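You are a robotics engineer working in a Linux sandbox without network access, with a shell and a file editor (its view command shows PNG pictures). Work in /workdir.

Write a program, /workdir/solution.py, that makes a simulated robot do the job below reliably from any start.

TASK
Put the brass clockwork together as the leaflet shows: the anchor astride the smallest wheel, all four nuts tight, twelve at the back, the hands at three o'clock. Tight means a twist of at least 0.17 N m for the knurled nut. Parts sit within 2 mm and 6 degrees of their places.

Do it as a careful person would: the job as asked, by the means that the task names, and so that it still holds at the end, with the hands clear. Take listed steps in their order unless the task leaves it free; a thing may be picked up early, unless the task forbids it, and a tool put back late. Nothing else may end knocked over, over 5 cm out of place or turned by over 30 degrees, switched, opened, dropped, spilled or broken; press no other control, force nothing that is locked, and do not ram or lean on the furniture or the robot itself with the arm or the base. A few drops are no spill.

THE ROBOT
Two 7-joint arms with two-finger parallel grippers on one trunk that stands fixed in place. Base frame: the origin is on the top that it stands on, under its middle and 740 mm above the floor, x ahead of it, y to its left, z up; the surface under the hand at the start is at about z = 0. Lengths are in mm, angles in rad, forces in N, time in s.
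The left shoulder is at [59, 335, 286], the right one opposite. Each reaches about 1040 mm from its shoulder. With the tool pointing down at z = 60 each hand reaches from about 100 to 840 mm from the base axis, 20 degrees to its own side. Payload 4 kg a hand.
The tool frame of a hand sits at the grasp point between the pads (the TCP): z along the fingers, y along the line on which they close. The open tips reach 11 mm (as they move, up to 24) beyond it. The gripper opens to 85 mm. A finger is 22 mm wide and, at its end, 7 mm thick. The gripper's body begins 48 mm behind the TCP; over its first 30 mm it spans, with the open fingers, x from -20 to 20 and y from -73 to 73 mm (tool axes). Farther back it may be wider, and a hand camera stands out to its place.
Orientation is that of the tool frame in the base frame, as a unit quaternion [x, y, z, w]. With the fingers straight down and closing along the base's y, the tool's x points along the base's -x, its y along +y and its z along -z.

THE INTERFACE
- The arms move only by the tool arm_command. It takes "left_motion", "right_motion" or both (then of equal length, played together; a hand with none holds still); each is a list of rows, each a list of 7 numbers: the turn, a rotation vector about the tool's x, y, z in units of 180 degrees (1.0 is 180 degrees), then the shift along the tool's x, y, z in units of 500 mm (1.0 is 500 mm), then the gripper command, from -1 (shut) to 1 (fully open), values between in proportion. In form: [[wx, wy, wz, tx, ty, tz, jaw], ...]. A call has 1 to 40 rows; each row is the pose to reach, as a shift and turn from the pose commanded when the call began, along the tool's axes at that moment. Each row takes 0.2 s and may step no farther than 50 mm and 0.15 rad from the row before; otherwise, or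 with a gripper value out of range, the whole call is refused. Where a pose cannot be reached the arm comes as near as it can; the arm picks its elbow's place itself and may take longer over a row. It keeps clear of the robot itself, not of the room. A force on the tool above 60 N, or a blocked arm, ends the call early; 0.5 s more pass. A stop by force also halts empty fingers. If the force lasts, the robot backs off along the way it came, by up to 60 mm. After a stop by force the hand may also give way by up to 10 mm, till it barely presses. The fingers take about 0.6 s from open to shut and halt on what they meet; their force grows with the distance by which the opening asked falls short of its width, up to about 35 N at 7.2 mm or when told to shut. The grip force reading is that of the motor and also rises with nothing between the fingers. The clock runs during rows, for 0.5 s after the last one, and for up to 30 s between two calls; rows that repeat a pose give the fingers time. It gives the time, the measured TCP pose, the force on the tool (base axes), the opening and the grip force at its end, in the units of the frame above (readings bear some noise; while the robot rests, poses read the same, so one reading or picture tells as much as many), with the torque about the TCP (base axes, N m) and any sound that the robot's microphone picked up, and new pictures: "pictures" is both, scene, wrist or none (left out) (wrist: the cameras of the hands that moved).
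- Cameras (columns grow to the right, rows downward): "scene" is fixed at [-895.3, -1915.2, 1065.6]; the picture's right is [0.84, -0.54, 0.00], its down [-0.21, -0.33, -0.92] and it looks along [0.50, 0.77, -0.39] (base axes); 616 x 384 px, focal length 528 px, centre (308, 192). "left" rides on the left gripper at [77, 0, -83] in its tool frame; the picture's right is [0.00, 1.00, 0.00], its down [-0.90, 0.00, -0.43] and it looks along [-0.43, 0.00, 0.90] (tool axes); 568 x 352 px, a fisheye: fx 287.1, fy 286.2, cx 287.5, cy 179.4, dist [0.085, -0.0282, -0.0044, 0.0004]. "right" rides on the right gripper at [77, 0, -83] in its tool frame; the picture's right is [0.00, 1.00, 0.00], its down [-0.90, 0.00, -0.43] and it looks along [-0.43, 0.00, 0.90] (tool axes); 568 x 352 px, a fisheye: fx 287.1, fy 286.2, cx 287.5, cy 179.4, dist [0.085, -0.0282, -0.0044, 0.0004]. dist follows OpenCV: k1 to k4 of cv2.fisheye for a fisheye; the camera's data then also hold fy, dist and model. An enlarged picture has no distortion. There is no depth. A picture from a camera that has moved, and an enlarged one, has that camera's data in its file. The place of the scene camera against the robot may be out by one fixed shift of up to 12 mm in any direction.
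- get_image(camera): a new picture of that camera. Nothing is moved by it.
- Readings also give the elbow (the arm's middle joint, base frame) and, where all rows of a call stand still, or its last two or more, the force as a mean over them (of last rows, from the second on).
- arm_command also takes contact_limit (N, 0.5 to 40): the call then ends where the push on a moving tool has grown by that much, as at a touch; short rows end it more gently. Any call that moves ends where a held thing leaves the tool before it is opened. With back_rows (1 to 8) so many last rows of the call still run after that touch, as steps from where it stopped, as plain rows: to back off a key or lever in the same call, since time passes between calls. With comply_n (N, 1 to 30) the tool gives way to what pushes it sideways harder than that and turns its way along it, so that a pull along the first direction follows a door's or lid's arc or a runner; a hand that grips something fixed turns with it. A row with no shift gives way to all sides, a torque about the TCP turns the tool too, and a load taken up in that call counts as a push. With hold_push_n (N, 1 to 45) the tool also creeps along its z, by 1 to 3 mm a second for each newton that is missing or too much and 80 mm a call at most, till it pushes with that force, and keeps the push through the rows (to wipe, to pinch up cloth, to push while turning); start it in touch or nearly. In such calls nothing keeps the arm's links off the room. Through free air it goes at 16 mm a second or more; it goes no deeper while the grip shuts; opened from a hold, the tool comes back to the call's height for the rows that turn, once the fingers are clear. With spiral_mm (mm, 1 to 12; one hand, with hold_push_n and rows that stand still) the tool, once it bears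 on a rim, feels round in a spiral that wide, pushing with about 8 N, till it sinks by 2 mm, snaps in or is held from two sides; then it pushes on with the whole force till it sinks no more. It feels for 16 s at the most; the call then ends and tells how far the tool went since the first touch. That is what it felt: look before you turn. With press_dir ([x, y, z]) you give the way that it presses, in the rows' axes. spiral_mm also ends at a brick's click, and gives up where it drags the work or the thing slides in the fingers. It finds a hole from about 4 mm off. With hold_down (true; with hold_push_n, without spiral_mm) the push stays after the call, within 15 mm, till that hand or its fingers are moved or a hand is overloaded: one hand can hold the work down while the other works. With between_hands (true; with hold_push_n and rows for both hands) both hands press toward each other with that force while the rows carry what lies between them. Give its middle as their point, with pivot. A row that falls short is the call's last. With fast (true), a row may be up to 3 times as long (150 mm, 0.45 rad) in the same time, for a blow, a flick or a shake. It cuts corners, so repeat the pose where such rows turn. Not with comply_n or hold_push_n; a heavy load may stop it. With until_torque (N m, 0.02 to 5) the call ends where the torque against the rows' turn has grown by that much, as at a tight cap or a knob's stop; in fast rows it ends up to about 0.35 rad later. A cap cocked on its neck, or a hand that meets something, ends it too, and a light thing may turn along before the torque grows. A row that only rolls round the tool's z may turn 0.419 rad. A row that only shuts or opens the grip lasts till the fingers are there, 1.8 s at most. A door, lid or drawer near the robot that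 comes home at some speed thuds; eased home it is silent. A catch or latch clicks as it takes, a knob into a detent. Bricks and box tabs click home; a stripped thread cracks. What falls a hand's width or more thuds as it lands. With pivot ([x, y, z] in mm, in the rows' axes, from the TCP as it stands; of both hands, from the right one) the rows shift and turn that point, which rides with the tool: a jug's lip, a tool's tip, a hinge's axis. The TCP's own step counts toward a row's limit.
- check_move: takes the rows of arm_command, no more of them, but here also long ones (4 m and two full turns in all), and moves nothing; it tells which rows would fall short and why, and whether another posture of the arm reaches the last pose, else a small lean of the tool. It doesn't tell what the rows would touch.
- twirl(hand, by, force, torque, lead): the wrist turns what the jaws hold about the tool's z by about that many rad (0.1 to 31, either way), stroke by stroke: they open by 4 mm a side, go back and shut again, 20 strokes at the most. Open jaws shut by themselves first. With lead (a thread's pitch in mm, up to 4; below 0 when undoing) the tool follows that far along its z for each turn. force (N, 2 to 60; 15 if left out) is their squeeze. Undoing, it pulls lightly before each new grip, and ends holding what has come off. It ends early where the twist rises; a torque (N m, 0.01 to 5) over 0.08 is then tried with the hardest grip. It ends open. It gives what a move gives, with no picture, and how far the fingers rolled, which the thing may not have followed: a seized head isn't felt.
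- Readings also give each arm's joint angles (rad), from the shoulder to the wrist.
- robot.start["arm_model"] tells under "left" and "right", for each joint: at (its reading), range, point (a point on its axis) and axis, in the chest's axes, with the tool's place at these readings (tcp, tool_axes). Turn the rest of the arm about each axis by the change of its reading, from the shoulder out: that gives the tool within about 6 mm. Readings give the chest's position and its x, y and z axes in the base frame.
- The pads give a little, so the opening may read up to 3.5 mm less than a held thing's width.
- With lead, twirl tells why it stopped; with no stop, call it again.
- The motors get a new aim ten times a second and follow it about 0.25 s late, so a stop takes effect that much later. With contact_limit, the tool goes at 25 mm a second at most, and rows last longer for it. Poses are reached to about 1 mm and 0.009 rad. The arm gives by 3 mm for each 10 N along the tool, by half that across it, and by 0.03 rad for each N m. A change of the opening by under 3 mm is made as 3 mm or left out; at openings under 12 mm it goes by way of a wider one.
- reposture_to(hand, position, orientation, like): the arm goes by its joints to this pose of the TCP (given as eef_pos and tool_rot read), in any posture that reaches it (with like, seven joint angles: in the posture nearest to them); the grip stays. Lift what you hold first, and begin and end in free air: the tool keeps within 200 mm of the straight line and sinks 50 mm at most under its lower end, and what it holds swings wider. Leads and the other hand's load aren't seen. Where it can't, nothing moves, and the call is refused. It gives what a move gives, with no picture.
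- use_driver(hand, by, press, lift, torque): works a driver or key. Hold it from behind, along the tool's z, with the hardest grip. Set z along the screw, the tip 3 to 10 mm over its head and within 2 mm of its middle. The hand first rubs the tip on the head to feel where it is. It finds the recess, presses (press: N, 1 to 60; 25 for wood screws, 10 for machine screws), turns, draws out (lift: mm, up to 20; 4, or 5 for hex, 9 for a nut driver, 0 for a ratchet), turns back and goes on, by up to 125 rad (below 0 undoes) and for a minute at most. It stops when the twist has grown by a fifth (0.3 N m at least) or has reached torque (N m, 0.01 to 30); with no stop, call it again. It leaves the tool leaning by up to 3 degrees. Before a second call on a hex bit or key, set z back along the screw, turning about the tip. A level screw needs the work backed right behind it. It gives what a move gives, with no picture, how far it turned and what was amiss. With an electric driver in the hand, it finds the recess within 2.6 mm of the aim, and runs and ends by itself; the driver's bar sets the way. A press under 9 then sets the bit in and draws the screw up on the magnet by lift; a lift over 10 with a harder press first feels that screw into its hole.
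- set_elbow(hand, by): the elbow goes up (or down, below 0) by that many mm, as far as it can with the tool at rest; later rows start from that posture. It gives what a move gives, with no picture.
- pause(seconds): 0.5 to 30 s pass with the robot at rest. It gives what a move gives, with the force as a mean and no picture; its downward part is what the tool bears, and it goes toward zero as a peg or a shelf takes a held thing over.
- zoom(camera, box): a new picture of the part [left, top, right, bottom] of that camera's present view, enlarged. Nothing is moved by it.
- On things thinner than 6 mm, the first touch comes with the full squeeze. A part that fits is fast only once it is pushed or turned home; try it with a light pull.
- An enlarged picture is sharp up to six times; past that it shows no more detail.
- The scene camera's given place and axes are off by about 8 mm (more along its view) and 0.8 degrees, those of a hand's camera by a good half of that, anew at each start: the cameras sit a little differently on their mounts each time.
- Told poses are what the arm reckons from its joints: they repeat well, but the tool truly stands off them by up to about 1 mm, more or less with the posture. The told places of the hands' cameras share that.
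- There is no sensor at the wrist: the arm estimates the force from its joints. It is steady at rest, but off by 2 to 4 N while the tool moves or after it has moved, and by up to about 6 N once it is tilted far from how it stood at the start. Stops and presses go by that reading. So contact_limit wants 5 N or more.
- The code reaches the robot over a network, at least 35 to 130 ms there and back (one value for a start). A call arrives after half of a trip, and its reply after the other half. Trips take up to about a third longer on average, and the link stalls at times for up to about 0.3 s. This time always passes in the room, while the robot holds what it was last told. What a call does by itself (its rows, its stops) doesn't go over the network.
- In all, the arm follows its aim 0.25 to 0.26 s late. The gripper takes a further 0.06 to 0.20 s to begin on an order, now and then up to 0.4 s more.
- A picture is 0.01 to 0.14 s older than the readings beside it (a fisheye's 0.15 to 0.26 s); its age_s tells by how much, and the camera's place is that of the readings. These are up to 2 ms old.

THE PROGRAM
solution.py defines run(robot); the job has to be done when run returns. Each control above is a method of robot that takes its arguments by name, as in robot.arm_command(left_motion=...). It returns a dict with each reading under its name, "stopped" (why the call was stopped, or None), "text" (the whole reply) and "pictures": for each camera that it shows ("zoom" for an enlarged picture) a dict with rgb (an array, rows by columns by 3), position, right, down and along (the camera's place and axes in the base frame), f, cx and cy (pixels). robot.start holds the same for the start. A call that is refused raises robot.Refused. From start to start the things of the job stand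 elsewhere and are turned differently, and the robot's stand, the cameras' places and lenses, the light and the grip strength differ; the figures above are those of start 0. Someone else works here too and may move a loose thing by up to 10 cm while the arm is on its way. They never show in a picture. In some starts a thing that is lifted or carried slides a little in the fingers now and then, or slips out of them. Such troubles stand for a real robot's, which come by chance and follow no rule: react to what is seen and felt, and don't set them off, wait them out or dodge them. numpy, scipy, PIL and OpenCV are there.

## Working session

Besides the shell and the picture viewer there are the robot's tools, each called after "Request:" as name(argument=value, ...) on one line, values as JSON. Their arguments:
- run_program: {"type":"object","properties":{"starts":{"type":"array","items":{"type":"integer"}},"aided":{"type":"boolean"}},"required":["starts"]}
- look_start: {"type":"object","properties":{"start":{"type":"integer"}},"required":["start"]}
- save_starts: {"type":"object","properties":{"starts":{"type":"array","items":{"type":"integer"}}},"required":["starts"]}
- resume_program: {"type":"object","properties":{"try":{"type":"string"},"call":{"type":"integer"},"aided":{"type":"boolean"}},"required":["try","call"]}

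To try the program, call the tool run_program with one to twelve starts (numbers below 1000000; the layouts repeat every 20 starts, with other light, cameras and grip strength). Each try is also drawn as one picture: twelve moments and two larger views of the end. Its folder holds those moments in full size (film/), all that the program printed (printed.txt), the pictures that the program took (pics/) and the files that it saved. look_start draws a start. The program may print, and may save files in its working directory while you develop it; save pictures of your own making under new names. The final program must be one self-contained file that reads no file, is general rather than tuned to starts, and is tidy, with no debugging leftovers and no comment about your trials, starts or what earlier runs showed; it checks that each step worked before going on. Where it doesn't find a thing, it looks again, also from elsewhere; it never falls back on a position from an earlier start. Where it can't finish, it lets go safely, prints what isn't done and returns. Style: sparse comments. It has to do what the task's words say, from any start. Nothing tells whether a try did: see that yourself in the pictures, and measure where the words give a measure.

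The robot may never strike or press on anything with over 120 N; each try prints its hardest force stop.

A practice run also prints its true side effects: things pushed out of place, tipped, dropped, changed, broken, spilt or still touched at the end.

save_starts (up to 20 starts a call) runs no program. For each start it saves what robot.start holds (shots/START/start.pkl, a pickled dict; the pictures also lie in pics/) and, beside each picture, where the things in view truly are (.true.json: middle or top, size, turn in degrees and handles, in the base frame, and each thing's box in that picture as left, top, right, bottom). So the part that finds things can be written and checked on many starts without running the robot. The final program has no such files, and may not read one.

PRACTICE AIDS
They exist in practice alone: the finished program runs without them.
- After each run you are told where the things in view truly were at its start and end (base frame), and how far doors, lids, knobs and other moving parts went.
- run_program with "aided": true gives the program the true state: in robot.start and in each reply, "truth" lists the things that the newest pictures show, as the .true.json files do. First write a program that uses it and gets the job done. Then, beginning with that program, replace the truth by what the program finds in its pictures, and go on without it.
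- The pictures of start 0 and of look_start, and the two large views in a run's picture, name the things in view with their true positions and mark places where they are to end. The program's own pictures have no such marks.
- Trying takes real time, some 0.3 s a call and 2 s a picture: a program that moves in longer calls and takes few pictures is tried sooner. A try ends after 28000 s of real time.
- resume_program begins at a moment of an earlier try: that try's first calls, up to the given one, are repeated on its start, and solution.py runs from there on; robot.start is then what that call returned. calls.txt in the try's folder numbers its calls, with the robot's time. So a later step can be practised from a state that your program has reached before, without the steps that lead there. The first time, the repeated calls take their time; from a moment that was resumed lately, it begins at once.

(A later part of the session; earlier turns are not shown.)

```bash
cd /workdir; wc -l src/*; cat src/a_base.py src/b_shapes.py src/c_parts.py
```

```text
    96 src/a_base.py
   151 src/b_shapes.py
   149 src/c_parts.py
   221 src/d_vision.py
   161 src/e_search.py
   275 src/f_arm.py
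   293 src/g_bench.py
   232 src/h_plan.py
   482 src/i_job.py
  2060 total
"""Assembles the brass clockwork with two arms and their hand cameras.

Lengths are in mm, angles in rad; a pose is a 4 x 4 matrix in the base frame.
"""
import collections
import contextlib
import functools
import itertools

import cv2
import numpy as np
from scipy import ndimage
from scipy.optimize import least_squares
from scipy.spatial.transform import Rotation

PI = np.pi
UP = np.array([0.0, 0.0, 1.0])
ROUND, SQUARE = np.arange(24) * PI / 12, np.arange(4) * PI / 2
inv = np.linalg.inv
norm = np.linalg.norm


# ---------------------------------------------------------------- poses

def pose(at=(0, 0, 0), turn=(0, 0, 0)):
    T = np.eye(4)
    T[:3, :3] = turn if np.ndim(turn) == 2 else cv2.Rodrigues(np.array(turn, float))[0]
    T[:3, 3] = at
    return T


def yawed(angle, at=(0, 0, 0)):
    return pose(at, (0, 0, angle))


def rotvec(R):
    return Rotation.from_matrix(R[:3, :3]).as_rotvec()


def carry(T, points):
    return np.asarray(points, float) @ T[:3, :3].T + T[:3, 3]


def shifted(T, by):
    return pose(T[:3, 3] + by, T[:3, :3])


def nudged(T, step):
    """T shifted by step[:3] and turned by step[3:] about its own origin."""
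    return pose(T[:3, 3] + step[:3], pose(turn=step[3:])[:3, :3] @ T[:3, :3])


def gap(A, B):
    """The step that nudges A to B."""
    return np.r_[B[:3, 3] - A[:3, 3], rotvec(B[:3, :3] @ A[:3, :3].T)]


def dot(a, b):
    return (a * b).sum(-1)


def unit(v):
    return v / np.maximum(norm(v, axis=-1, keepdims=True), 1e-12)


def wrap(angle, period=2 * PI):
    return (angle + period / 2) % period - period / 2


def heading(v):
    return np.arctan2(v[..., 1], v[..., 0])


def flat(angle):
    return np.stack([np.cos(angle), np.sin(angle), np.zeros_like(angle, float)], -1)


def swing(a, b):
    """The shortest rotation vector from direction a to direction b."""
    axis = np.cross(a, b)
    if norm(axis) < 1e-9:
        return np.array([0.0 if a @ b > 0 else PI, 0, 0])
    return unit(axis) * np.arctan2(norm(axis), a @ b)


def tilt_of(T):
    return np.arccos(np.clip(T[..., 2, 2], -1, 1))


def levelled(T):
    return nudged(T, np.r_[0, 0, 0, swing(T[:3, 2], UP * np.sign(T[2, 2]))])


def squared(T, like):
    """T turned about its z by the quarter turns that bring it nearest to another pose."""
    return T @ yawed(-PI / 2 * round(heading((inv(like) @ T)[:3, 0]) / (PI / 2)))


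# ---------------------------------------------------------------- shapes

TABLE, BRASS, OAK, PINE, WHITE, DARK, BLUE, RED, SHINY = range(9)


def disc(radius, z0, z1, paint, at=(0, 0), bore=0.0, trust=1.0, rim=None, solid=True):
    """An upright cylinder; trust weighs its edges in a fit, rim its outer ones; a thing rests on the solid ones."""
    return [1, *at, 0, radius, radius, bore, z0, z1, paint, trust, trust if rim is None else rim, solid]


def box(length, width, z0, z1, paint, at=(0, 0), turn=0.0, bore=0.0, trust=1.0):
    return [0, *at, turn, length / 2, width / 2, bore / 2, z0, z1, paint, trust, trust, True]


def span(lo, hi, origin, ray):
    ray = np.where(np.abs(ray) < 1e-9, 1e-9, ray)
    a, b = (lo - origin) / ray, (hi - origin) / ray
    return np.minimum(a, b), np.maximum(a, b)


class Shape:
    """A rigid thing made of upright prisms, for ray casting, edge fitting and clearances."""

    def __init__(self, prisms):
        self.prisms = np.array(prisms, float)
        (self.round, self.x, self.y, self.turn, self.a, self.b, self.bore,
         self.z0, self.z1, self.paint, self.trust, self.rim, self.solid) = self.prisms.T
        self.round = self.round > 0
        self.paint = self.paint.astype(int)
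        self.skin = self._skin()
        self.low, self.high = self.skin.min(0), self.skin.max(0)
        self.middle = (self.low + self.high) / 2
        self.radius = norm(self.skin - self.middle, axis=1).max()

    def _outline(self, k, a, b, step):
        """Points and outward normals round a circle or rectangle about prism k."""
        if self.round[k]:
            angle = np.linspace(0, 2 * PI, max(10, int(2 * PI * a / step)), endpoint=False)
            out = np.c_[np.cos(angle), np.sin(angle)]
            xy = a * out
        else:
            xy, out = [], []
            for n, depth, half in (((1, 0), a, b), ((0, 1), b, a), ((-1, 0), a, b), ((0, -1), b, a)):
                count = max(2, int(2 * half / step))
                along = (np.arange(count) + 0.5) / count * 2 * half - half
                xy.append(depth * np.array(n) + np.outer(along, (-n[1], n[0])))
                out.append(np.tile(n, (count, 1)))
            xy, out = np.vstack(xy), np.vstack(out)
        R = yawed(self.turn[k])[:2, :2]
        return xy @ R.T + (self.x[k], self.y[k]), out @ R.T

    def _skin(self):
        points = []
        for k in np.flatnonzero(self.solid):
            least, height = min(self.a[k], self.b[k]), self.z1[k] - self.z0[k]
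            step = np.clip(max(least, self.a[k] / 4) / 3, 3.5, 60)
            inset = np.arange(0, least - self.bore[k], 1.5 * step)
            rings = [self._outline(k, self.a[k] - d, self.b[k] - d, 1.5 * step if d else step)[0] for d in inset]
            if not self.round[k]:
                rings[0] = np.vstack([rings[0], self._corners(k, self.a[k], self.b[k])])
            for z in np.linspace(self.z0[k], self.z1[k], 2 + min(8, int(height / step / 2))):
                xy = np.vstack(rings) if z == self.z1[k] else rings[0]
                points.append(np.c_[xy, np.full(len(xy), z)])
        return np.vstack(points)

    def _corners(self, k, a, b):
        return np.array([[a, b], [a, -b], [-a, b], [-a, -b]]) @ yawed(self.turn[k])[:2, :2].T + (self.x[k], self.y[k])

    def _local(self, x, y):
        c, s = np.cos(self.turn), np.sin(self.turn)
        return c * x + s * y, c * y - s * x

    def distance(self, points):
        """Distance of each point from the shape, below zero inside; bores count as filled."""
        x, y = self._local(points[:, :1] - self.x, points[:, 1:2] - self.y)
        dx = np.where(self.round, np.hypot(x, y) - self.a, np.abs(x) - self.a)
        dy = np.where(self.round, -1e3, np.abs(y) - self.b)
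        dz = np.maximum(self.z0 - points[:, 2:], points[:, 2:] - self.z1)
        outside = np.sqrt(np.maximum(dx, 0) ** 2 + np.maximum(dy, 0) ** 2 + np.maximum(dz, 0) ** 2)
        return (outside + np.minimum(np.maximum(np.maximum(dx, dy), dz), 0)).min(1)

    def cast(self, eye, rays):
        """Range to the first prism along each unit ray, that prism, and whether a flat face is hit."""
        ox, oy = self._local(eye[0] - self.x, eye[1] - self.y)
        dx, dy = self._local(rays[:, :1], rays[:, 1:2])
        dd = np.maximum(dx * dx + dy * dy, 1e-12)
        mid = -(ox * dx + oy * dy) / dd
        miss = ox * ox + oy * oy - mid * mid * dd

        def through(a, b):
            half = np.sqrt(np.abs(a * a - miss) / dd) * np.sign(a * a - miss)
            (x0, x1), (y0, y1) = span(-a, a, ox, dx), span(-b, b, oy, dy)
            return (np.where(self.round, mid - half, np.maximum(x0, y0)),
                    np.where(self.round, mid + half, np.minimum(x1, y1)))

        lid, floor = span(self.z0, self.z1, eye[2], rays[:, 2:])
        enter, leave = through(self.a, self.b)
        enter, leave = np.maximum(enter, lid), np.minimum(leave, floor)
        near, far = through(self.bore, self.bore)
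        hit = np.where((self.bore > 0) & (near < enter) & (enter < far), far, enter)
        hit = np.where((hit < leave) & (hit > 0), hit, np.inf)
        k = hit.argmin(1)
        rows = np.arange(len(rays))
        return hit[rows, k], k, hit[rows, k] == lid[rows, k]

    def edges(self, eye, step):
        """Points on the edges and contours as seen from eye, their tangents and their weights."""
        rows = []
        for k in range(len(self.prisms)):
            z0, z1 = self.z0[k], self.z1[k]
            for a, b, trust in ((self.a[k], self.b[k], self.rim[k]), (self.bore[k], self.bore[k], self.trust[k])):
                if a <= 0 or trust <= 0:
                    continue
                xy, out = self._outline(k, a, b, step * (2.5 if max(a, b) > 45 else 1))
                one = np.ones((len(xy), 1))
                rows += [np.c_[xy, z * one, -out[:, 1], out[:, 0], 0 * one, trust * one] for z in (z0, z1)]
                if z1 - z0 < 2.5:
                    continue
                if self.round[k]:
                    to = eye[:2] - (self.x[k], self.y[k])
                    side = heading(to) + np.arccos(min(1, a / norm(to))) * np.array([1, -1])
                    posts = a * np.c_[np.cos(side), np.sin(side)] + (self.x[k], self.y[k])
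                else:
                    posts = self._corners(k, a, b)
                count = max(1, int((z1 - z0) / step / 1.5))
                for (x, y), i in itertools.product(posts, range(count)):
                    rows.append([[x, y, z0 + (i + 0.5) / count * (z1 - z0), 0, 0, 1, trust]])
        rows = np.vstack(rows)
        return rows[:, :3], rows[:, 3:6], rows[:, 6]


def clearance(bodies, scene, enough=30.0):
    """The least distance between two lists of (shape, pose), up to enough."""
    least = enough
    for (a, A), (b, B) in itertools.product(bodies, scene):
        if norm(carry(A, a.middle) - carry(B, b.middle)) > a.radius + b.radius + least:
            continue
        between = inv(B) @ A
        for points, shape in ((carry(between, a.skin), b), (carry(inv(between), b.skin), a)):
            points = points[((points > shape.low - least) & (points < shape.high + least)).all(1)]
            if len(points):
                least = min(least, shape.distance(points).min())
        if least < 0:
            break
    return least


def lowest(bodies):
    return min((shape.skin @ T[2, :3]).min() + T[2, 3] for shape, T in bodies)


# ---------------------------------------------------------------- the things of the job

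class Kind:
    """A sort of thing.

    period: the least turn about its axis that leaves its looks the same (0: any).
    leans: the tilts, each with a roll about its axis, at which it may rest besides upright.
    hold: width, lowest and highest level of the piece that the fingers take; faces: how many ways they fit it.
    flip: the half turn after which it looks much the same; under: the hold in that turned frame.
    """

    def __init__(self, name, prisms, paint, period, leans=(), hold=None, faces=24, flip=None, under=None, count=1):
        self.name, self.shape, self.paint, self.period, self.count = name, Shape(prisms), paint, period, count
        self.leans, self.hold, self.faces, self.flip, self.under = leans, hold, faces, flip, under
        self.reversible = under == hold
        self.radius = norm(self.shape.skin[:, :2], axis=1).max()


def half_turn(level, axis=(1, 0, 0)):
    return pose(2 * level * UP, PI * np.array(axis))


def arbor():
    return [disc(6, 0, 49, SHINY, bore=3.03), disc(5, 49, 50, SHINY, bore=3.03)]


def wheel(name, radius, inner, level, leans, barrel=0):
    prisms = [*arbor(), disc(radius - 1.1, level, level + 3, BRASS, bore=inner, rim=0.02),
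              disc(9, level - 0.5, level + 3, BRASS), disc(8, level + 3, level + 4, BRASS),
              *(box(2 * inner + 2, 3.9, level + 0.1, level + 2.4, BRASS, turn=k * PI / 3) for k in range(3))]
    if barrel:
        prisms.append(disc(barrel / 2, 1, 10, BRASS))
    leans = list(itertools.product(leans, (0, PI / 6)))
    return Kind(name, prisms, BRASS, PI / 3, leans, (12, max(30, level + 6), 50), 6, half_turn(level + 1.5),
                (barrel or 12, level + 5.5, 2 * level + 2))


def hand(name, hub, hole, spade, length):
    prisms = [box(hub, hub, 0, 10.1, DARK, bore=hole),
              box(4, length - hub / 2 - 4, 0, 1.7, DARK, (0, (length + hub / 2 - 4) / 2)),
              box(7, 7, 0, 1.7, DARK, (0, spade), PI / 4, trust=0.1)]
    return Kind(name, prisms, DARK, 2 * PI, (), (hub, 2.8, 10.1), 4, half_turn(0.85, (0, 1, 0)), (hub, -6, 1.7))


DECK, TOP = 28.0, 81.5
PINS = [(-28.2, -34.85), (0.0, 0.0), (33.25, 19.95), (9.4, 43.85), (-26.4, 50.15)]
STUDS = [(66.5, 66.5), (-66.5, 66.5), (-66.5, -66.5), (66.5, -66.5)]
PEGS = [(-55.6, -64.8), (-51.6, 83.3), (44.3, 53.3), (40.4, -54.4), (-55.8, 12.4)]
PIN_TOP, STUD_TOP = 74.0, 91.3


def pin(at):
    return [disc(2.6, DECK, PIN_TOP - 1.9, SHINY, at), disc(1.3, PIN_TOP - 1.9, PIN_TOP, SHINY, at)]


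def stud(at):
    return [disc(2.95, DECK, STUD_TOP - 1.3, SHINY, at), disc(2, STUD_TOP - 1.3, STUD_TOP, SHINY, at)]


BLOCK = Kind('block', [box(190, 190, 0, 24, OAK, trust=0.1), box(188, 188, 24, 25, OAK, trust=0),
                       box(160, 160, 25, DECK, BRASS), *sum(map(pin, PINS), []), *sum(map(stud, STUDS), [])],
             OAK, PI / 2)
TRAY = Kind('tray', [box(179, 214, 0, 8, PINE)] + [disc(2, 8, 27.5, PINE, (k * x, k * y), trust=0)
                                                   for x, y in PEGS for k in (1, -1)], PINE, PI)
REST = Kind('rest', [box(12, 120, 0, 9, PINE)] + [box(140, 9, 0, 9, PINE, (0, y)) for y in (-63.5, 63.5)], PINE, PI)
LEAFLET = Shape([box(315, 450, -60, 3, SHINY, (150, 0))])
LEAFLET_LEAN = pose(turn=(0, -PI / 3, 0))
WALL = Shape([box(60, 2400, 0, 1200, SHINY, (240, 0))])

WHEELS = [wheel('great wheel', 37.5, 31.5, 14, (0.27, 0.6), barrel=44.6),
          wheel('centre wheel', 31.5, 25.7, 20, (0.3, 0.66)),
          wheel('third wheel', 26.5, 20.6, 26, (0.6, 0.92)),
          wheel('escape wheel', 22, 16, 32, (0.8, 1.1))]
ANCHOR = Kind('anchor', arbor() + [disc(9, 30.8, 35.8, BLUE, solid=False)]
              + [box(28, 5, 32, 34.5, BLUE, (14 * np.cos(0.855), 14 * k * np.sin(0.855)), 0.855 * k) for k in (1, -1)]
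              + [box(4.7, 2.9, 32, 34.5, BLUE, (20.1, 19.2 * k), -0.864 * k) for k in (1, -1)],
              BLUE, 2 * PI, [(1.12, 0), (PI / 2, 2.62), (PI / 2, -2.62)], (12, 37.3, 50), 6, half_turn(33.3), (12, 42, 66))
PILLAR = Kind('pillar', [disc(10, 0, 3.8, BRASS, bore=3.5), disc(8.5, 3.8, 47, BRASS, bore=3.5),
                         disc(10, 24, 27, BRASS, bore=3.5, trust=0.3), disc(10, 47, 51, BRASS, bore=3.5)],
              BRASS, 0, [(PI / 2, 0)], (20, 20, 51), 24, half_turn(25.5), (20, 20, 51), count=4)
PLATE = Kind('front plate', [box(157, 157, 0, 2.5, BRASS, bore=114.8), box(117, 18, 0, 2.5, BRASS),
                             box(18, 117, 0, 2.5, BRASS), box(17.8, 17.8, 2.5, 15.4, BRASS),
                             box(9.9, 9.9, 15.4, 26.3, SHINY), box(5.2, 5.2, 26.3, 36.7, SHINY)]
             + [disc(4, 0, 2.52, SHINY, at) for at in STUDS], BRASS, PI / 2, (), (17.8, 4.5, 15.4), faces=4)
NUT = Kind('nut', [disc(12.7, 0, 11.9, SHINY, bore=3.35, rim=0.5)],
           WHITE, 0, [(PI / 2, 0)], (25, 2.5, 11.9), 24, half_turn(5.95), (25, 2.5, 11.9), count=4)
DIAL = Kind('dial', [disc(60, 0, 3, WHITE, bore=9), box(27, 27, 0, 12.8, BRASS, bore=19.1)],
            WHITE, PI / 2, (), (27, 4.8, 12.8), faces=4)
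HOUR = hand('hour hand', 18, 11.1, 26.7, 38)
MINUTE = hand('minute hand', 14, 6.5, 44.2, 54)
PARTS = [*WHEELS, ANCHOR, PILLAR, PLATE, NUT, DIAL, HOUR, MINUTE]
KINDS = [BLOCK, TRAY, REST, *PARTS]
SURE = 0.68


class Thing:
    """A thing at a pose; the score tells how well the pictures bear that out."""

    def __init__(self, kind, T, score=1.0):
        self.kind, self.T, self.score = kind, T, score
        self.seated, self.oriented = False, kind is not DIAL

    @property
    def body(self):
        return self.kind.shape, self.T

    @property
    def middle(self):
        return carry(self.T, self.kind.shape.middle)


# ---------------------------------------------------------------- the robot's shape

SHOULDER_HEIGHT, UPPER_ARM, FOREARM, HAND = 286.0, 421.0, 314.0, 309.5
CAMERA_AT = np.array([77.0, 0.0, -83.0])
POLE = Shape([disc(52, 0, 110, SHINY), disc(25, 110, 900, SHINY)])


def fingertip(width):
    """How far the tips reach beyond the TCP at this opening."""
    return np.sqrt(57 ** 2 - (width / 2 - 6.2) ** 2) - 33


@functools.lru_cache(None)
def gripper_at(width):
    tip, half = fingertip(width), width / 2
    prisms = [box(40, 84, -103, -48, SHINY), disc(38, -142, -103, SHINY), disc(47, -330, -142, SHINY),
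              box(36, 42, -116, -83, SHINY, (78, 0)), box(76, 100, -166, -138, SHINY, (38, 0))]
    for k in (1, -1):
        prisms += [box(22, 8, tip - 37.5, tip, SHINY, (0, k * (half + 4))),
                   box(22, 6, tip - 37.5, tip - 7, SHINY, (0, k * (half + 10.5))),
                   box(29, 31, -60, tip - 37.5, SHINY, (0, k * (half + 15.5))),
                   box(38, 40, -97, -55, SHINY, (0, k * (45 + width / 8)))]
    return Shape(prisms)


def gripper(width):
    return gripper_at(round(width))


@functools.lru_cache(None)
def limb(length):
    return Shape([disc(50, -45, length + 45, SHINY)])


def link(a, b):
    return limb(round(norm(b - a) / 10) * 10), pose(a, swing(UP, unit(b - a)))
```

```bash
cd /workdir; cat src/d_vision.py src/e_search.py
```

```text
# ---------------------------------------------------------------- pictures

def ramp(x, zero, one):
    return np.clip((x - zero) / (one - zero), 0, 1)


def band(x, a, b, c, d):
    return np.minimum(ramp(x, a, b), ramp(x, d, c))


def cast(scene, eye, rays):
    """Range, paint and surface number of the first hit among (shape, pose) pairs."""
    depth = np.full(len(rays), np.inf)
    paint = np.full(len(rays), TABLE)
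    surface = np.full(len(rays), -1)
    for n, (shape, T) in enumerate(scene):
        to = carry(T, shape.middle) - eye
        near = np.flatnonzero(to @ to - (rays @ to) ** 2 < (shape.radius + 3) ** 2)
        if len(near):
            t, k, lid = shape.cast(carry(inv(T), eye), rays[near] @ T[:3, :3])
            first = t < depth[near]
            i, k = near[first], k[first]
            skyward = lid[first] != (shape.radius < 50 and abs(T[2, 2]) < 0.5)
            depth[i], paint[i] = t[first], np.where((shape.paint[k] == SHINY) & skyward, WHITE, shape.paint[k])
            surface[i] = 1000 * n + 2 * k + lid[first]
    return depth, paint, surface


class View:
    """An undistorted picture with its camera's pose, and what hides part of it."""

    def __init__(self, picture, camera, gains=(1, 1, 1), hiding=()):
        self.camera, self.eye, self.hiding = camera, camera[:3, 3], list(hiding)
        self.f, self.centre = picture['f'], np.array([picture['cx'], picture['cy']]) - 0.5
        rgb = np.minimum(picture['rgb'] / np.float32(255) * np.float32(gains), np.float32(min(*gains, 1)))
        self.rgb = cv2.GaussianBlur(rgb, (0, 0), 0.7)
        self.size = np.array(rgb.shape[1::-1])
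        self.lab = cv2.cvtColor(self.rgb, cv2.COLOR_RGB2Lab) * np.float32([1, 1.6, 1.2])
        self._paints = None

    @property
    def paints(self):
        """For each paint, how well each pixel matches it, from 0 to 1."""
        if self._paints is None:
            hue, sat, val = cv2.split(cv2.cvtColor(self.rgb, cv2.COLOR_RGB2HSV))
            lit = ramp(val, 0.10, 0.20)
            glare = band(hue, 40, 46, 66, 80) * band(sat, 0.12, 0.22, 0.45, 0.58) * ramp(val, 0.4, 0.6)
            around = cv2.morphologyEx(val, cv2.MORPH_CLOSE, np.ones((int(24 * self.f / max(100, self.eye[2])),) * 2))
            black = np.maximum(ramp(val / np.clip(around, 0.01, 0.55), 0.62, 0.45), ramp(val, 0.14, 0.08))
            maps = {
                TABLE: band(hue, 85, 110, 180, 195) * ramp(sat, 0.10, 0.20) * (1 - black),
                BRASS: np.minimum(1, glare + band(hue, 36, 42, 62, 80) * ramp(sat, 0.40, 0.55) * lit),
                OAK: band(hue, 12, 20, 36, 42) * ramp(sat, 0.45, 0.58) * lit,
                PINE: np.maximum(glare, band(hue, 15, 24, 44, 54) * band(sat, 0.14, 0.24, 0.45, 0.58) * ramp(val, 0.25, 0.4)),
                WHITE: ramp(sat, 0.24, 0.14) * ramp(val, 0.28, 0.42),
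                DARK: np.maximum(black, band(hue, 195, 210, 270, 300) * ramp(val, 0.32, 0.22)),
                BLUE: band(hue, 190, 203, 240, 255) * ramp(sat, 0.22, 0.36) * ramp(val, 0.12, 0.22),
                RED: ramp(np.abs(wrap(hue, 360)), 20, 12) * ramp(sat, 0.35, 0.5) * lit,
                SHINY: np.full(hue.shape, 0.5)}
            self._paints = np.dstack([maps[k] for k in range(len(maps))]).astype(np.float32)
        return self._paints

    @property
    def downward(self):
        """The pixels that look steeply down."""
        return self.rays(np.dstack(np.meshgrid(*map(np.arange, self.size))))[..., 2] < -0.5

    def project(self, points):
        p = (points - self.eye) @ self.camera[:3, :3]
        return self.centre + self.f * p[..., :2] / np.maximum(p[..., 2:], 1e-3)

    def rays(self, uv):
        xy = (uv - self.centre) / self.f
        return unit(np.concatenate([xy, np.ones(xy.shape[:-1] + (1,))], -1)) @ self.camera[:3, :3].T

    def onto(self, uv, height):
        rays = self.rays(uv)
        return self.eye + rays * (height - self.eye[2]) / np.minimum(rays[..., 2:], -1e-3)

    def shows(self, uv, margin=2):
        return ((uv > margin) & (uv < self.size - 1 - margin)).all(-1)

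    def sample(self, image, uv):
        uv = uv.astype(np.float32)
        return cv2.remap(image, uv[..., 0], uv[..., 1], cv2.INTER_LINEAR, borderMode=cv2.BORDER_REPLICATE)

    def presence(self, shape, T, others):
        """How much of the shape's paint shows where it should; None where too little of it is in sight."""
        middle = carry(T, shape.middle)
        across = np.dstack([*np.mgrid[-12:13, -12:13], np.zeros((25, 25))]).reshape(-1, 3) * shape.radius / 12
        points = middle + across @ self.camera[:3, :3].T
        uv = self.project(points)
        paint = cast([(shape, T)], self.eye, unit(points - self.eye))[1]
        due = (paint != TABLE) & (paint != SHINY)
        seen = due & self.shows(uv) & (cast([(shape, T), *others, *self.hiding], self.eye, unit(points - self.eye))[2] < 1000)
        if seen.sum() < 0.7 * max(1, due.sum()):
            return None
        u, v = np.rint(uv[seen]).astype(int).T
        return self.paints[v, u, paint[seen]].mean()

    def edge_points(self, shape, T, others, spacing):
        """The shape's visible edge points with their normals in the picture and the paints on both sides."""
        scale = norm(carry(T, shape.middle) - self.eye) / self.f
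        local, tangent, trust = shape.edges(carry(inv(T), self.eye), spacing * scale)
        P = carry(T, local)
        uv = self.project(P)
        along = self.project(P + 0.1 * tangent @ T[:3, :3].T) - uv
        keep = self.shows(uv, 6) & (norm(along, axis=1) > 0.02 / scale)
        local, P, uv, trust, along = local[keep], P[keep], uv[keep], trust[keep], unit(along[keep])
        normal = along[:, ::-1] * (1, -1)
        scene = [(shape, T), *others, *self.hiding]
        (d0, p0, s0), (d1, p1, s1) = (cast(scene, self.eye, self.rays(uv + k * normal)) for k in (-0.8, 0.8))
        reach = norm(P - self.eye, axis=1)
        slack = 1.0 + 4 * scale
        keep = (cast(scene, self.eye, unit(P - self.eye))[0] > reach - slack) & (s0 != s1)
        keep &= np.minimum(d0, d1) > reach - 2 * slack
        with np.errstate(invalid='ignore'):
            level = (s0 % 2 == 1) & (s1 % 2 == 1) & (np.abs(d0 - d1) < slack)
        keep &= ((s0 // 1000 == 0) | (s1 // 1000 == 0)) & ~(level & (p0 == p1))
        trust = trust * np.where(p0 == p1, 0.3, 1.0)
        return local[keep], normal[keep], trust[keep], p0[keep], p1[keep]

    def find_edges(self, uv, normal, paint0, paint1, reach):
        """Offset of the best edge along each normal, in pixels, and its strength from 0 to 1."""
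        s = np.arange(-reach - 1.5, reach + 1.6, 0.5)
        grid = uv[:, None] + s[:, None] * normal[:, None]
        side = normal[:, None, ::-1] * (1, -1)
        colour = sum(self.sample(self.lab, grid + k * side) for k in (-1.2, 0, 1.2)) / 3
        slope = norm(colour[:, 4:] - colour[:, :-4], axis=2)
        s = s[2:-2]
        score = np.sqrt(slope) * np.exp(-0.5 * (s / (0.8 * reach)) ** 2)
        if reach > 2.5:
            rows = np.arange(len(uv))[:, None]
            for paint, k in ((paint0, -2.0), (paint1, 2.0)):
                at = np.rint(np.clip(grid[:, 2:-2] + k * normal[:, None], 0, self.size - 1)).astype(int)
                score = score * (0.3 + self.paints[at[..., 1], at[..., 0], paint[rows]])
        peak = (slope[:, 1:-1] >= slope[:, :-2]) & (slope[:, 1:-1] > slope[:, 2:])
        i = (score[:, 1:-1] * peak).argmax(1)
        rows = np.arange(len(uv))
        a, b, c = (slope[rows, i + k] for k in range(3))
        offset = s[i + 1] + 0.25 * np.clip((a - c) / np.minimum(a - 2 * b + c, -1e-6), -1, 1)
        return offset, ramp(b, 2.5, 14) * peak[rows, i]


class Fit:
    """A fitted pose, the share of its edges that were found, and its information matrix."""

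    def __init__(self, T, share=0.0, info=None):
        self.T, self.share, self.info = T, share, info


def fit(views, shape, T, spread, others=(), reaches=(8, 5, 3, 2, 2), spacing=6.0):
    """Refines a pose by the edges in the views; spread is the start's uncertainty, as a step."""
    start, prior = T, np.diag(1 / np.square(spread))
    share, info = 0.0, np.zeros((6, 6))
    for reach in reaches:
        found = []
        for view in views:
            local, normal, trust, p0, p1 = view.edge_points(shape, T, others, spacing)
            if len(local):
                uv = view.project(carry(T, local))
                offset, strength = view.find_edges(uv, normal, p0, p1, reach)
                found.append((view, local, normal, uv + offset[:, None] * normal, trust, strength))
        if not found:
            break
        trust, strength = (np.concatenate([f[k] for f in found]) for k in (4, 5))
        for width in np.geomspace(1.3 * reach, max(1.2, 0.5 * reach), 4):
            error, slope = [], []
            for view, local, normal, target, _, _ in found:
                P = carry(T, local)
                uv = view.project(P)
                error.append(((target - uv) * normal).sum(1))
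                depth = (P - view.eye) @ view.camera[:3, 2]
                pull = np.c_[view.f * normal, -((uv - view.centre) * normal).sum(1)] / depth[:, None]
                pull = pull @ view.camera[:3, :3].T
                slope.append(np.c_[pull, np.cross(P - T[:3, 3], pull)])
            error, slope = np.concatenate(error), np.vstack(slope)
            weight = trust * strength * np.maximum(0, 1 - (error / width) ** 2) ** 2 / (0.75 * reach) ** 2
            info = slope.T @ (slope * weight[:, None])
            T = nudged(T, np.linalg.solve(info + prior, slope.T @ (weight * error) + prior @ gap(T, start)))
        share = (trust * (strength > 0.15) * (np.abs(error) < 1.2)).sum() / trust.sum()
    return Fit(T, share, info)


def fit_about(hop, views, shape, T, *settings):
    """A fit from T, or from starts hop mm round it if that one is poor."""
    best = fit(views, shape, T, *settings)
    for angle in np.arange(6) * PI / 3:
        if best.share > 0.62:
            break
        found = fit(views, shape, shifted(T, hop * flat(angle)), *settings)
        best = found if found.share > best.share + 0.04 else best
    return best


def flipped(kind, T, eye, ground):
    """The pose in which a part would look much the same from the eye if it rested the other way up."""
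    T = T @ kind.flip
    sight = T[:3, 3] - eye
    return shifted(T, sight * (ground - lowest([(kind.shape, T)])) / min(sight[2], -50))


def solve_mount(sightings):
    """A camera's offset from its told pose, the block's pose and the worst misfit.

    Each sighting is the told pose, the block's pose in the camera's frame, and its information matrix.
    """
    told, seen, _ = sightings[-1]
    level = yawed(heading((told @ seen)[:3, 0]), (told @ seen)[:3, 3] * (1, 1, 0))
    noise = np.diag(np.square([0.3, 0.3, 0.3, 0.0015, 0.0015, 0.0015]))
    weights = [np.linalg.cholesky(inv(inv(info + 1e-6 * np.eye(6)) + noise)).T for _, _, info in sightings]

    def misfit(x):
        mount, block = pose(x[:3], x[3:6]), nudged(level, x[6:])
        errors = [weight @ gap(block, told @ mount @ seen) for (told, seen, _), weight in zip(sightings, weights)]
        return np.concatenate([x / (5, 5, 7, 0.015, 0.015, 0.015, 30, 30, 0.4, 0.001, 0.001, 0.1), *errors])

    x = least_squares(misfit, np.zeros(12), loss='soft_l1', f_scale=2, x_scale=[1, 1, 1, 0.003, 0.003, 0.003] * 2).x
    return pose(x[:3], x[3:6]), nudged(level, x[6:]), np.abs(misfit(x)[12:]).max()


# ---------------------------------------------------------------- finding things

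@functools.lru_cache(None)
def stances(kind):
    """The ways in which a thing may rest, upright first, each with its middle over the origin."""
    def rested(turn, lean=0, roll=0):
        T = yawed(turn) @ pose(turn=(0, lean, 0)) @ yawed(roll)
        return shifted(T, -carry(T, kind.shape.middle) * (1, 1, 0) - lowest([(kind.shape, T)]) * UP)

    count = max(1, round(kind.period / np.clip(8 / kind.shape.radius, 0.08, 0.26)))
    return ([rested(kind.period * k / count) for k in range(count)],
            [rested(PI * k / 10, *lean) for k in range(20) for lean in kind.leans])


class Search:
    """What the known things leave unexplained in a view, and templates matched to that."""

    def __init__(self, view, scene, ground, on_table):
        self.view, self.scene, self.ground, self.on_table = view, list(scene), ground, on_table
        self.uv = np.dstack(np.meshgrid(*(np.arange(0, n, 2.0) for n in view.size)))
        self.rays = view.rays(self.uv).reshape(-1, 3)
        self.paints = view.paints[::2, ::2]
        self.depth = np.full(len(self.rays), np.inf)
        self.paint = np.full(len(self.rays), TABLE)
        self.explain(self.scene + view.hiding)

    def explain(self, bodies):
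        depth, paint, _ = cast(bodies, self.view.eye, self.rays)
        nearer = depth < self.depth
        self.depth[nearer], self.paint[nearer] = depth[nearer], paint[nearer]
        shape = self.paints.shape[:2]
        paint, reach = self.paint.reshape(shape), np.ones((5, 5), np.uint8)
        known = np.dstack([cv2.dilate((paint == k).astype(np.uint8), reach) for k in range(SHINY + 1)])
        self.loose = np.maximum(0, self.paints - (self.paints * known).max(2, keepdims=True)) * (1 - known[..., SHINY:])
        self.loose[..., TABLE] = self.loose[..., SHINY] = 0
        level = np.where(np.isfinite(self.depth), self.view.eye[2] + self.depth * self.rays[:, 2], -1)
        self.level = level.reshape(shape).astype(np.float32)

    def seeds(self, kind):
        """Places where enough unexplained paint of the kind's colour lies together."""
        height = kind.shape.middle[2]
        scale = 2 * (self.view.eye[2] - height) / max(0.5, -self.view.camera[2, 2]) / self.view.f
        size = 0.5 * kind.shape.radius / scale
        mass = cv2.GaussianBlur(self.loose[..., kind.paint] * (self.rays[:, 2] < -0.35).reshape(self.uv.shape[:2]),
                                (0, 0), size, borderType=cv2.BORDER_CONSTANT)
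        peaks = (mass == ndimage.maximum_filter(mass, 2 * int(size) + 1)) & (mass > 0.04)
        spots = []
        for uv in self.uv[peaks][np.argsort(-mass[peaks])]:
            for level in (TOP, DECK, 0):
                spot = self.view.onto(uv, level + height)
                if self.ground(spot) >= level:
                    break
            if self.on_table(spot) > -0.5 * kind.shape.radius:
                spots.append(spot)
        return spots[:10]

    def match(self, kind, poses, seed, slack=0.6):
        """The best of the poses shifted near the seed, and its quality up to 1."""
        view, radius = self.view, kind.shape.radius
        step = radius / 15
        n = int(15 / max(0.5, unit(view.eye - seed)[2])) + 3
        m = n + int(15 * slack)
        cells = np.dstack([*np.mgrid[-m:m + 1, -m:m + 1], np.zeros((2 * m + 1,) * 2)]) * step + seed
        uv = view.project(cells)
        blur = max(0.3, 0.2 * step * view.f / norm(view.eye - seed))
        used = {WHITE if paint == SHINY else paint for paint in kind.shape.paint}
        patch = {k: view.sample(cv2.GaussianBlur(self.loose[..., k], (0, 0), blur), uv / 2) for k in used}
        seen = (view.shows(uv) & (view.sample(self.level, uv / 2) < seed[2] + 3 + 5 * (kind in WHEELS)))
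        seen = seen.astype(np.float32)
        rays = unit(cells[m - n:m + n + 1, m - n:m + n + 1].reshape(-1, 3) - view.eye)

        def total(image, mask):
            return cv2.matchTemplate(image, mask.astype(np.float32), cv2.TM_CCORR)

        best, floor = (-1.0, None), self.ground(seed)
        for T in poses:
            T = shifted(T, (*seed[:2], floor))
            paint = cast([(kind.shape, T)], view.eye, rays)[1].reshape(2 * n + 1, -1)
            on = (paint != TABLE) & (paint != SHINY)
            ring = ndimage.binary_dilation(paint != TABLE, iterations=2) & (paint == TABLE)
            shown = total(seen, on)
            quality = sum(total(patch[k] * seen, paint == k) for k in used) / (shown + 1e-3)
            quality -= 0.8 * total(patch[kind.paint] * seen, ring) / (total(seen, ring) + 1e-3)
            quality *= ramp(shown / max(1, on.sum()), *((0.1, 0.3) if radius > 85 else (0.5, 0.85)))
            i = np.unravel_index(quality.argmax(), quality.shape)
            if quality[i] > best[0]:
                best = quality[i], shifted(T, (np.r_[i, m - n] - (m - n)) * step)
        return best

    def best(self, kind, seed, leaning):
        """A fitted thing of this kind near the seed, if there is one."""
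        poses = stances(kind)[leaning]
        quality, T = self.match(kind, poses, seed) if poses else (0, None)
        if quality < 0.25:
            return None
        quality, T = self.match(kind, poses, np.r_[carry(T, kind.shape.middle)[:2], seed[2]], 0.2)
        if quality < 0.3:
            return None
        size = kind.shape.radius / 15 * self.view.f / norm(self.view.eye - seed)
        lean = 0.15 if leaning else 0.03 if kind in (PLATE, *WHEELS) else 0.003
        settings = ([8, 8, 3 if lean > 0.01 else 0.5, lean, lean, 0.2], self.scene,
                    np.geomspace(max(3, 1.5 * size), 2, 5), 4)
        found = fit([self.view], kind.shape, T, *settings)
        if found.share < 0.72 and not kind.reversible and kind.under:
            over = fit([self.view], kind.shape, flipped(kind, found.T, self.view.eye, self.ground(seed)), *settings)
            found = over if over.share > found.share + 0.1 else found
        thing = Thing(kind, found.T, (quality + found.share) / 2)
        if kind not in PARTS:
            return thing if self.on_table(thing.middle) > 0 and (kind is not TRAY or thing.score > 0.62) else None
        if not self.view.shows(self.view.project(carry(thing.T, kind.shape.skin))).all():
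            thing.score *= 0.88
        return thing

    def find(self, wanted):
        """Things of the wanted kinds (listed once for each that is missing), the surest first."""
        wanted, found = list(wanted), []
        for leanings, needed in (((False,), SURE), ((False, True), 0.5)):
            offers = [self.best(kind, seed, leaning) for kind in dict.fromkeys(wanted)
                      for seed in self.seeds(kind) for leaning in leanings]
            for thing in sorted(filter(None, offers), key=lambda thing: -thing.score):
                if thing.score < needed:
                    break
                if thing.kind in wanted and all(norm(thing.middle - other.middle) > 20 for other in found):
                    found.append(thing)
                    wanted.remove(thing.kind)
                    self.scene.append(thing.body)
                    self.explain([thing.body])
        return found


def find_leaflet(views, on_table):
    """The leaflet's pose, from the longest straight border of white on green well inside the table."""
    points, inward = [], []
    for view in views:
        green, white = (cv2.GaussianBlur(view.paints[..., k], (0, 0), 1.5) for k in (TABLE, WHITE))
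        v, u = np.nonzero((green > 0.4) & (white > 0.25) & view.downward)
        uv, slope = np.c_[u, v].astype(float), np.dstack(np.gradient(green)[::-1])[v, u]
        points.append(view.onto(uv, 0))
        inward.append(view.onto(uv - unit(slope), 0) - points[-1])
    points, inward = np.vstack(points), np.vstack(inward)
    inside = np.array([on_table(p) > 70 for p in points], bool)
    points, inward, best = points[inside], inward[inside], (32, None)
    for angle in np.arange(0, 2 * PI, 0.015):
        local = carry(yawed(-angle), points[inward @ flat(angle) > 0])
        if len(local) < 50:
            continue
        cells = np.histogram2d(local[:, 0], local[:, 1], 240, [(-1200, 1200)] * 2)[0] > 0
        cells = cells[1:] | cells[:-1]
        lengths = ndimage.uniform_filter1d(cells.astype(float), 42, axis=1) * 42
        i, j = np.unravel_index(lengths.argmax(), lengths.shape)
        if lengths[i, j] > best[0]:
            near = (np.abs(local[:, :2] - (10 * i - 1190, 10 * j - 1200)) < (10, 230)).all(1)
            best = lengths[i, j], carry(yawed(angle), local[near]), angle
    if best[1] is None:
        return None
    *along, x, y = cv2.fitLine(best[1][:, :2].astype(np.float32), cv2.DIST_HUBER, 0, 0.1, 0.001).ravel()
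    foot = yawed(best[2] + wrap(heading(np.array(along)) - PI / 2 - best[2], PI), (x, y, 0))
    ends = np.percentile(carry(inv(foot), best[1])[:, 1], (0.5, 99.5))
    return foot @ pose((0, ends.mean(), 0))
```

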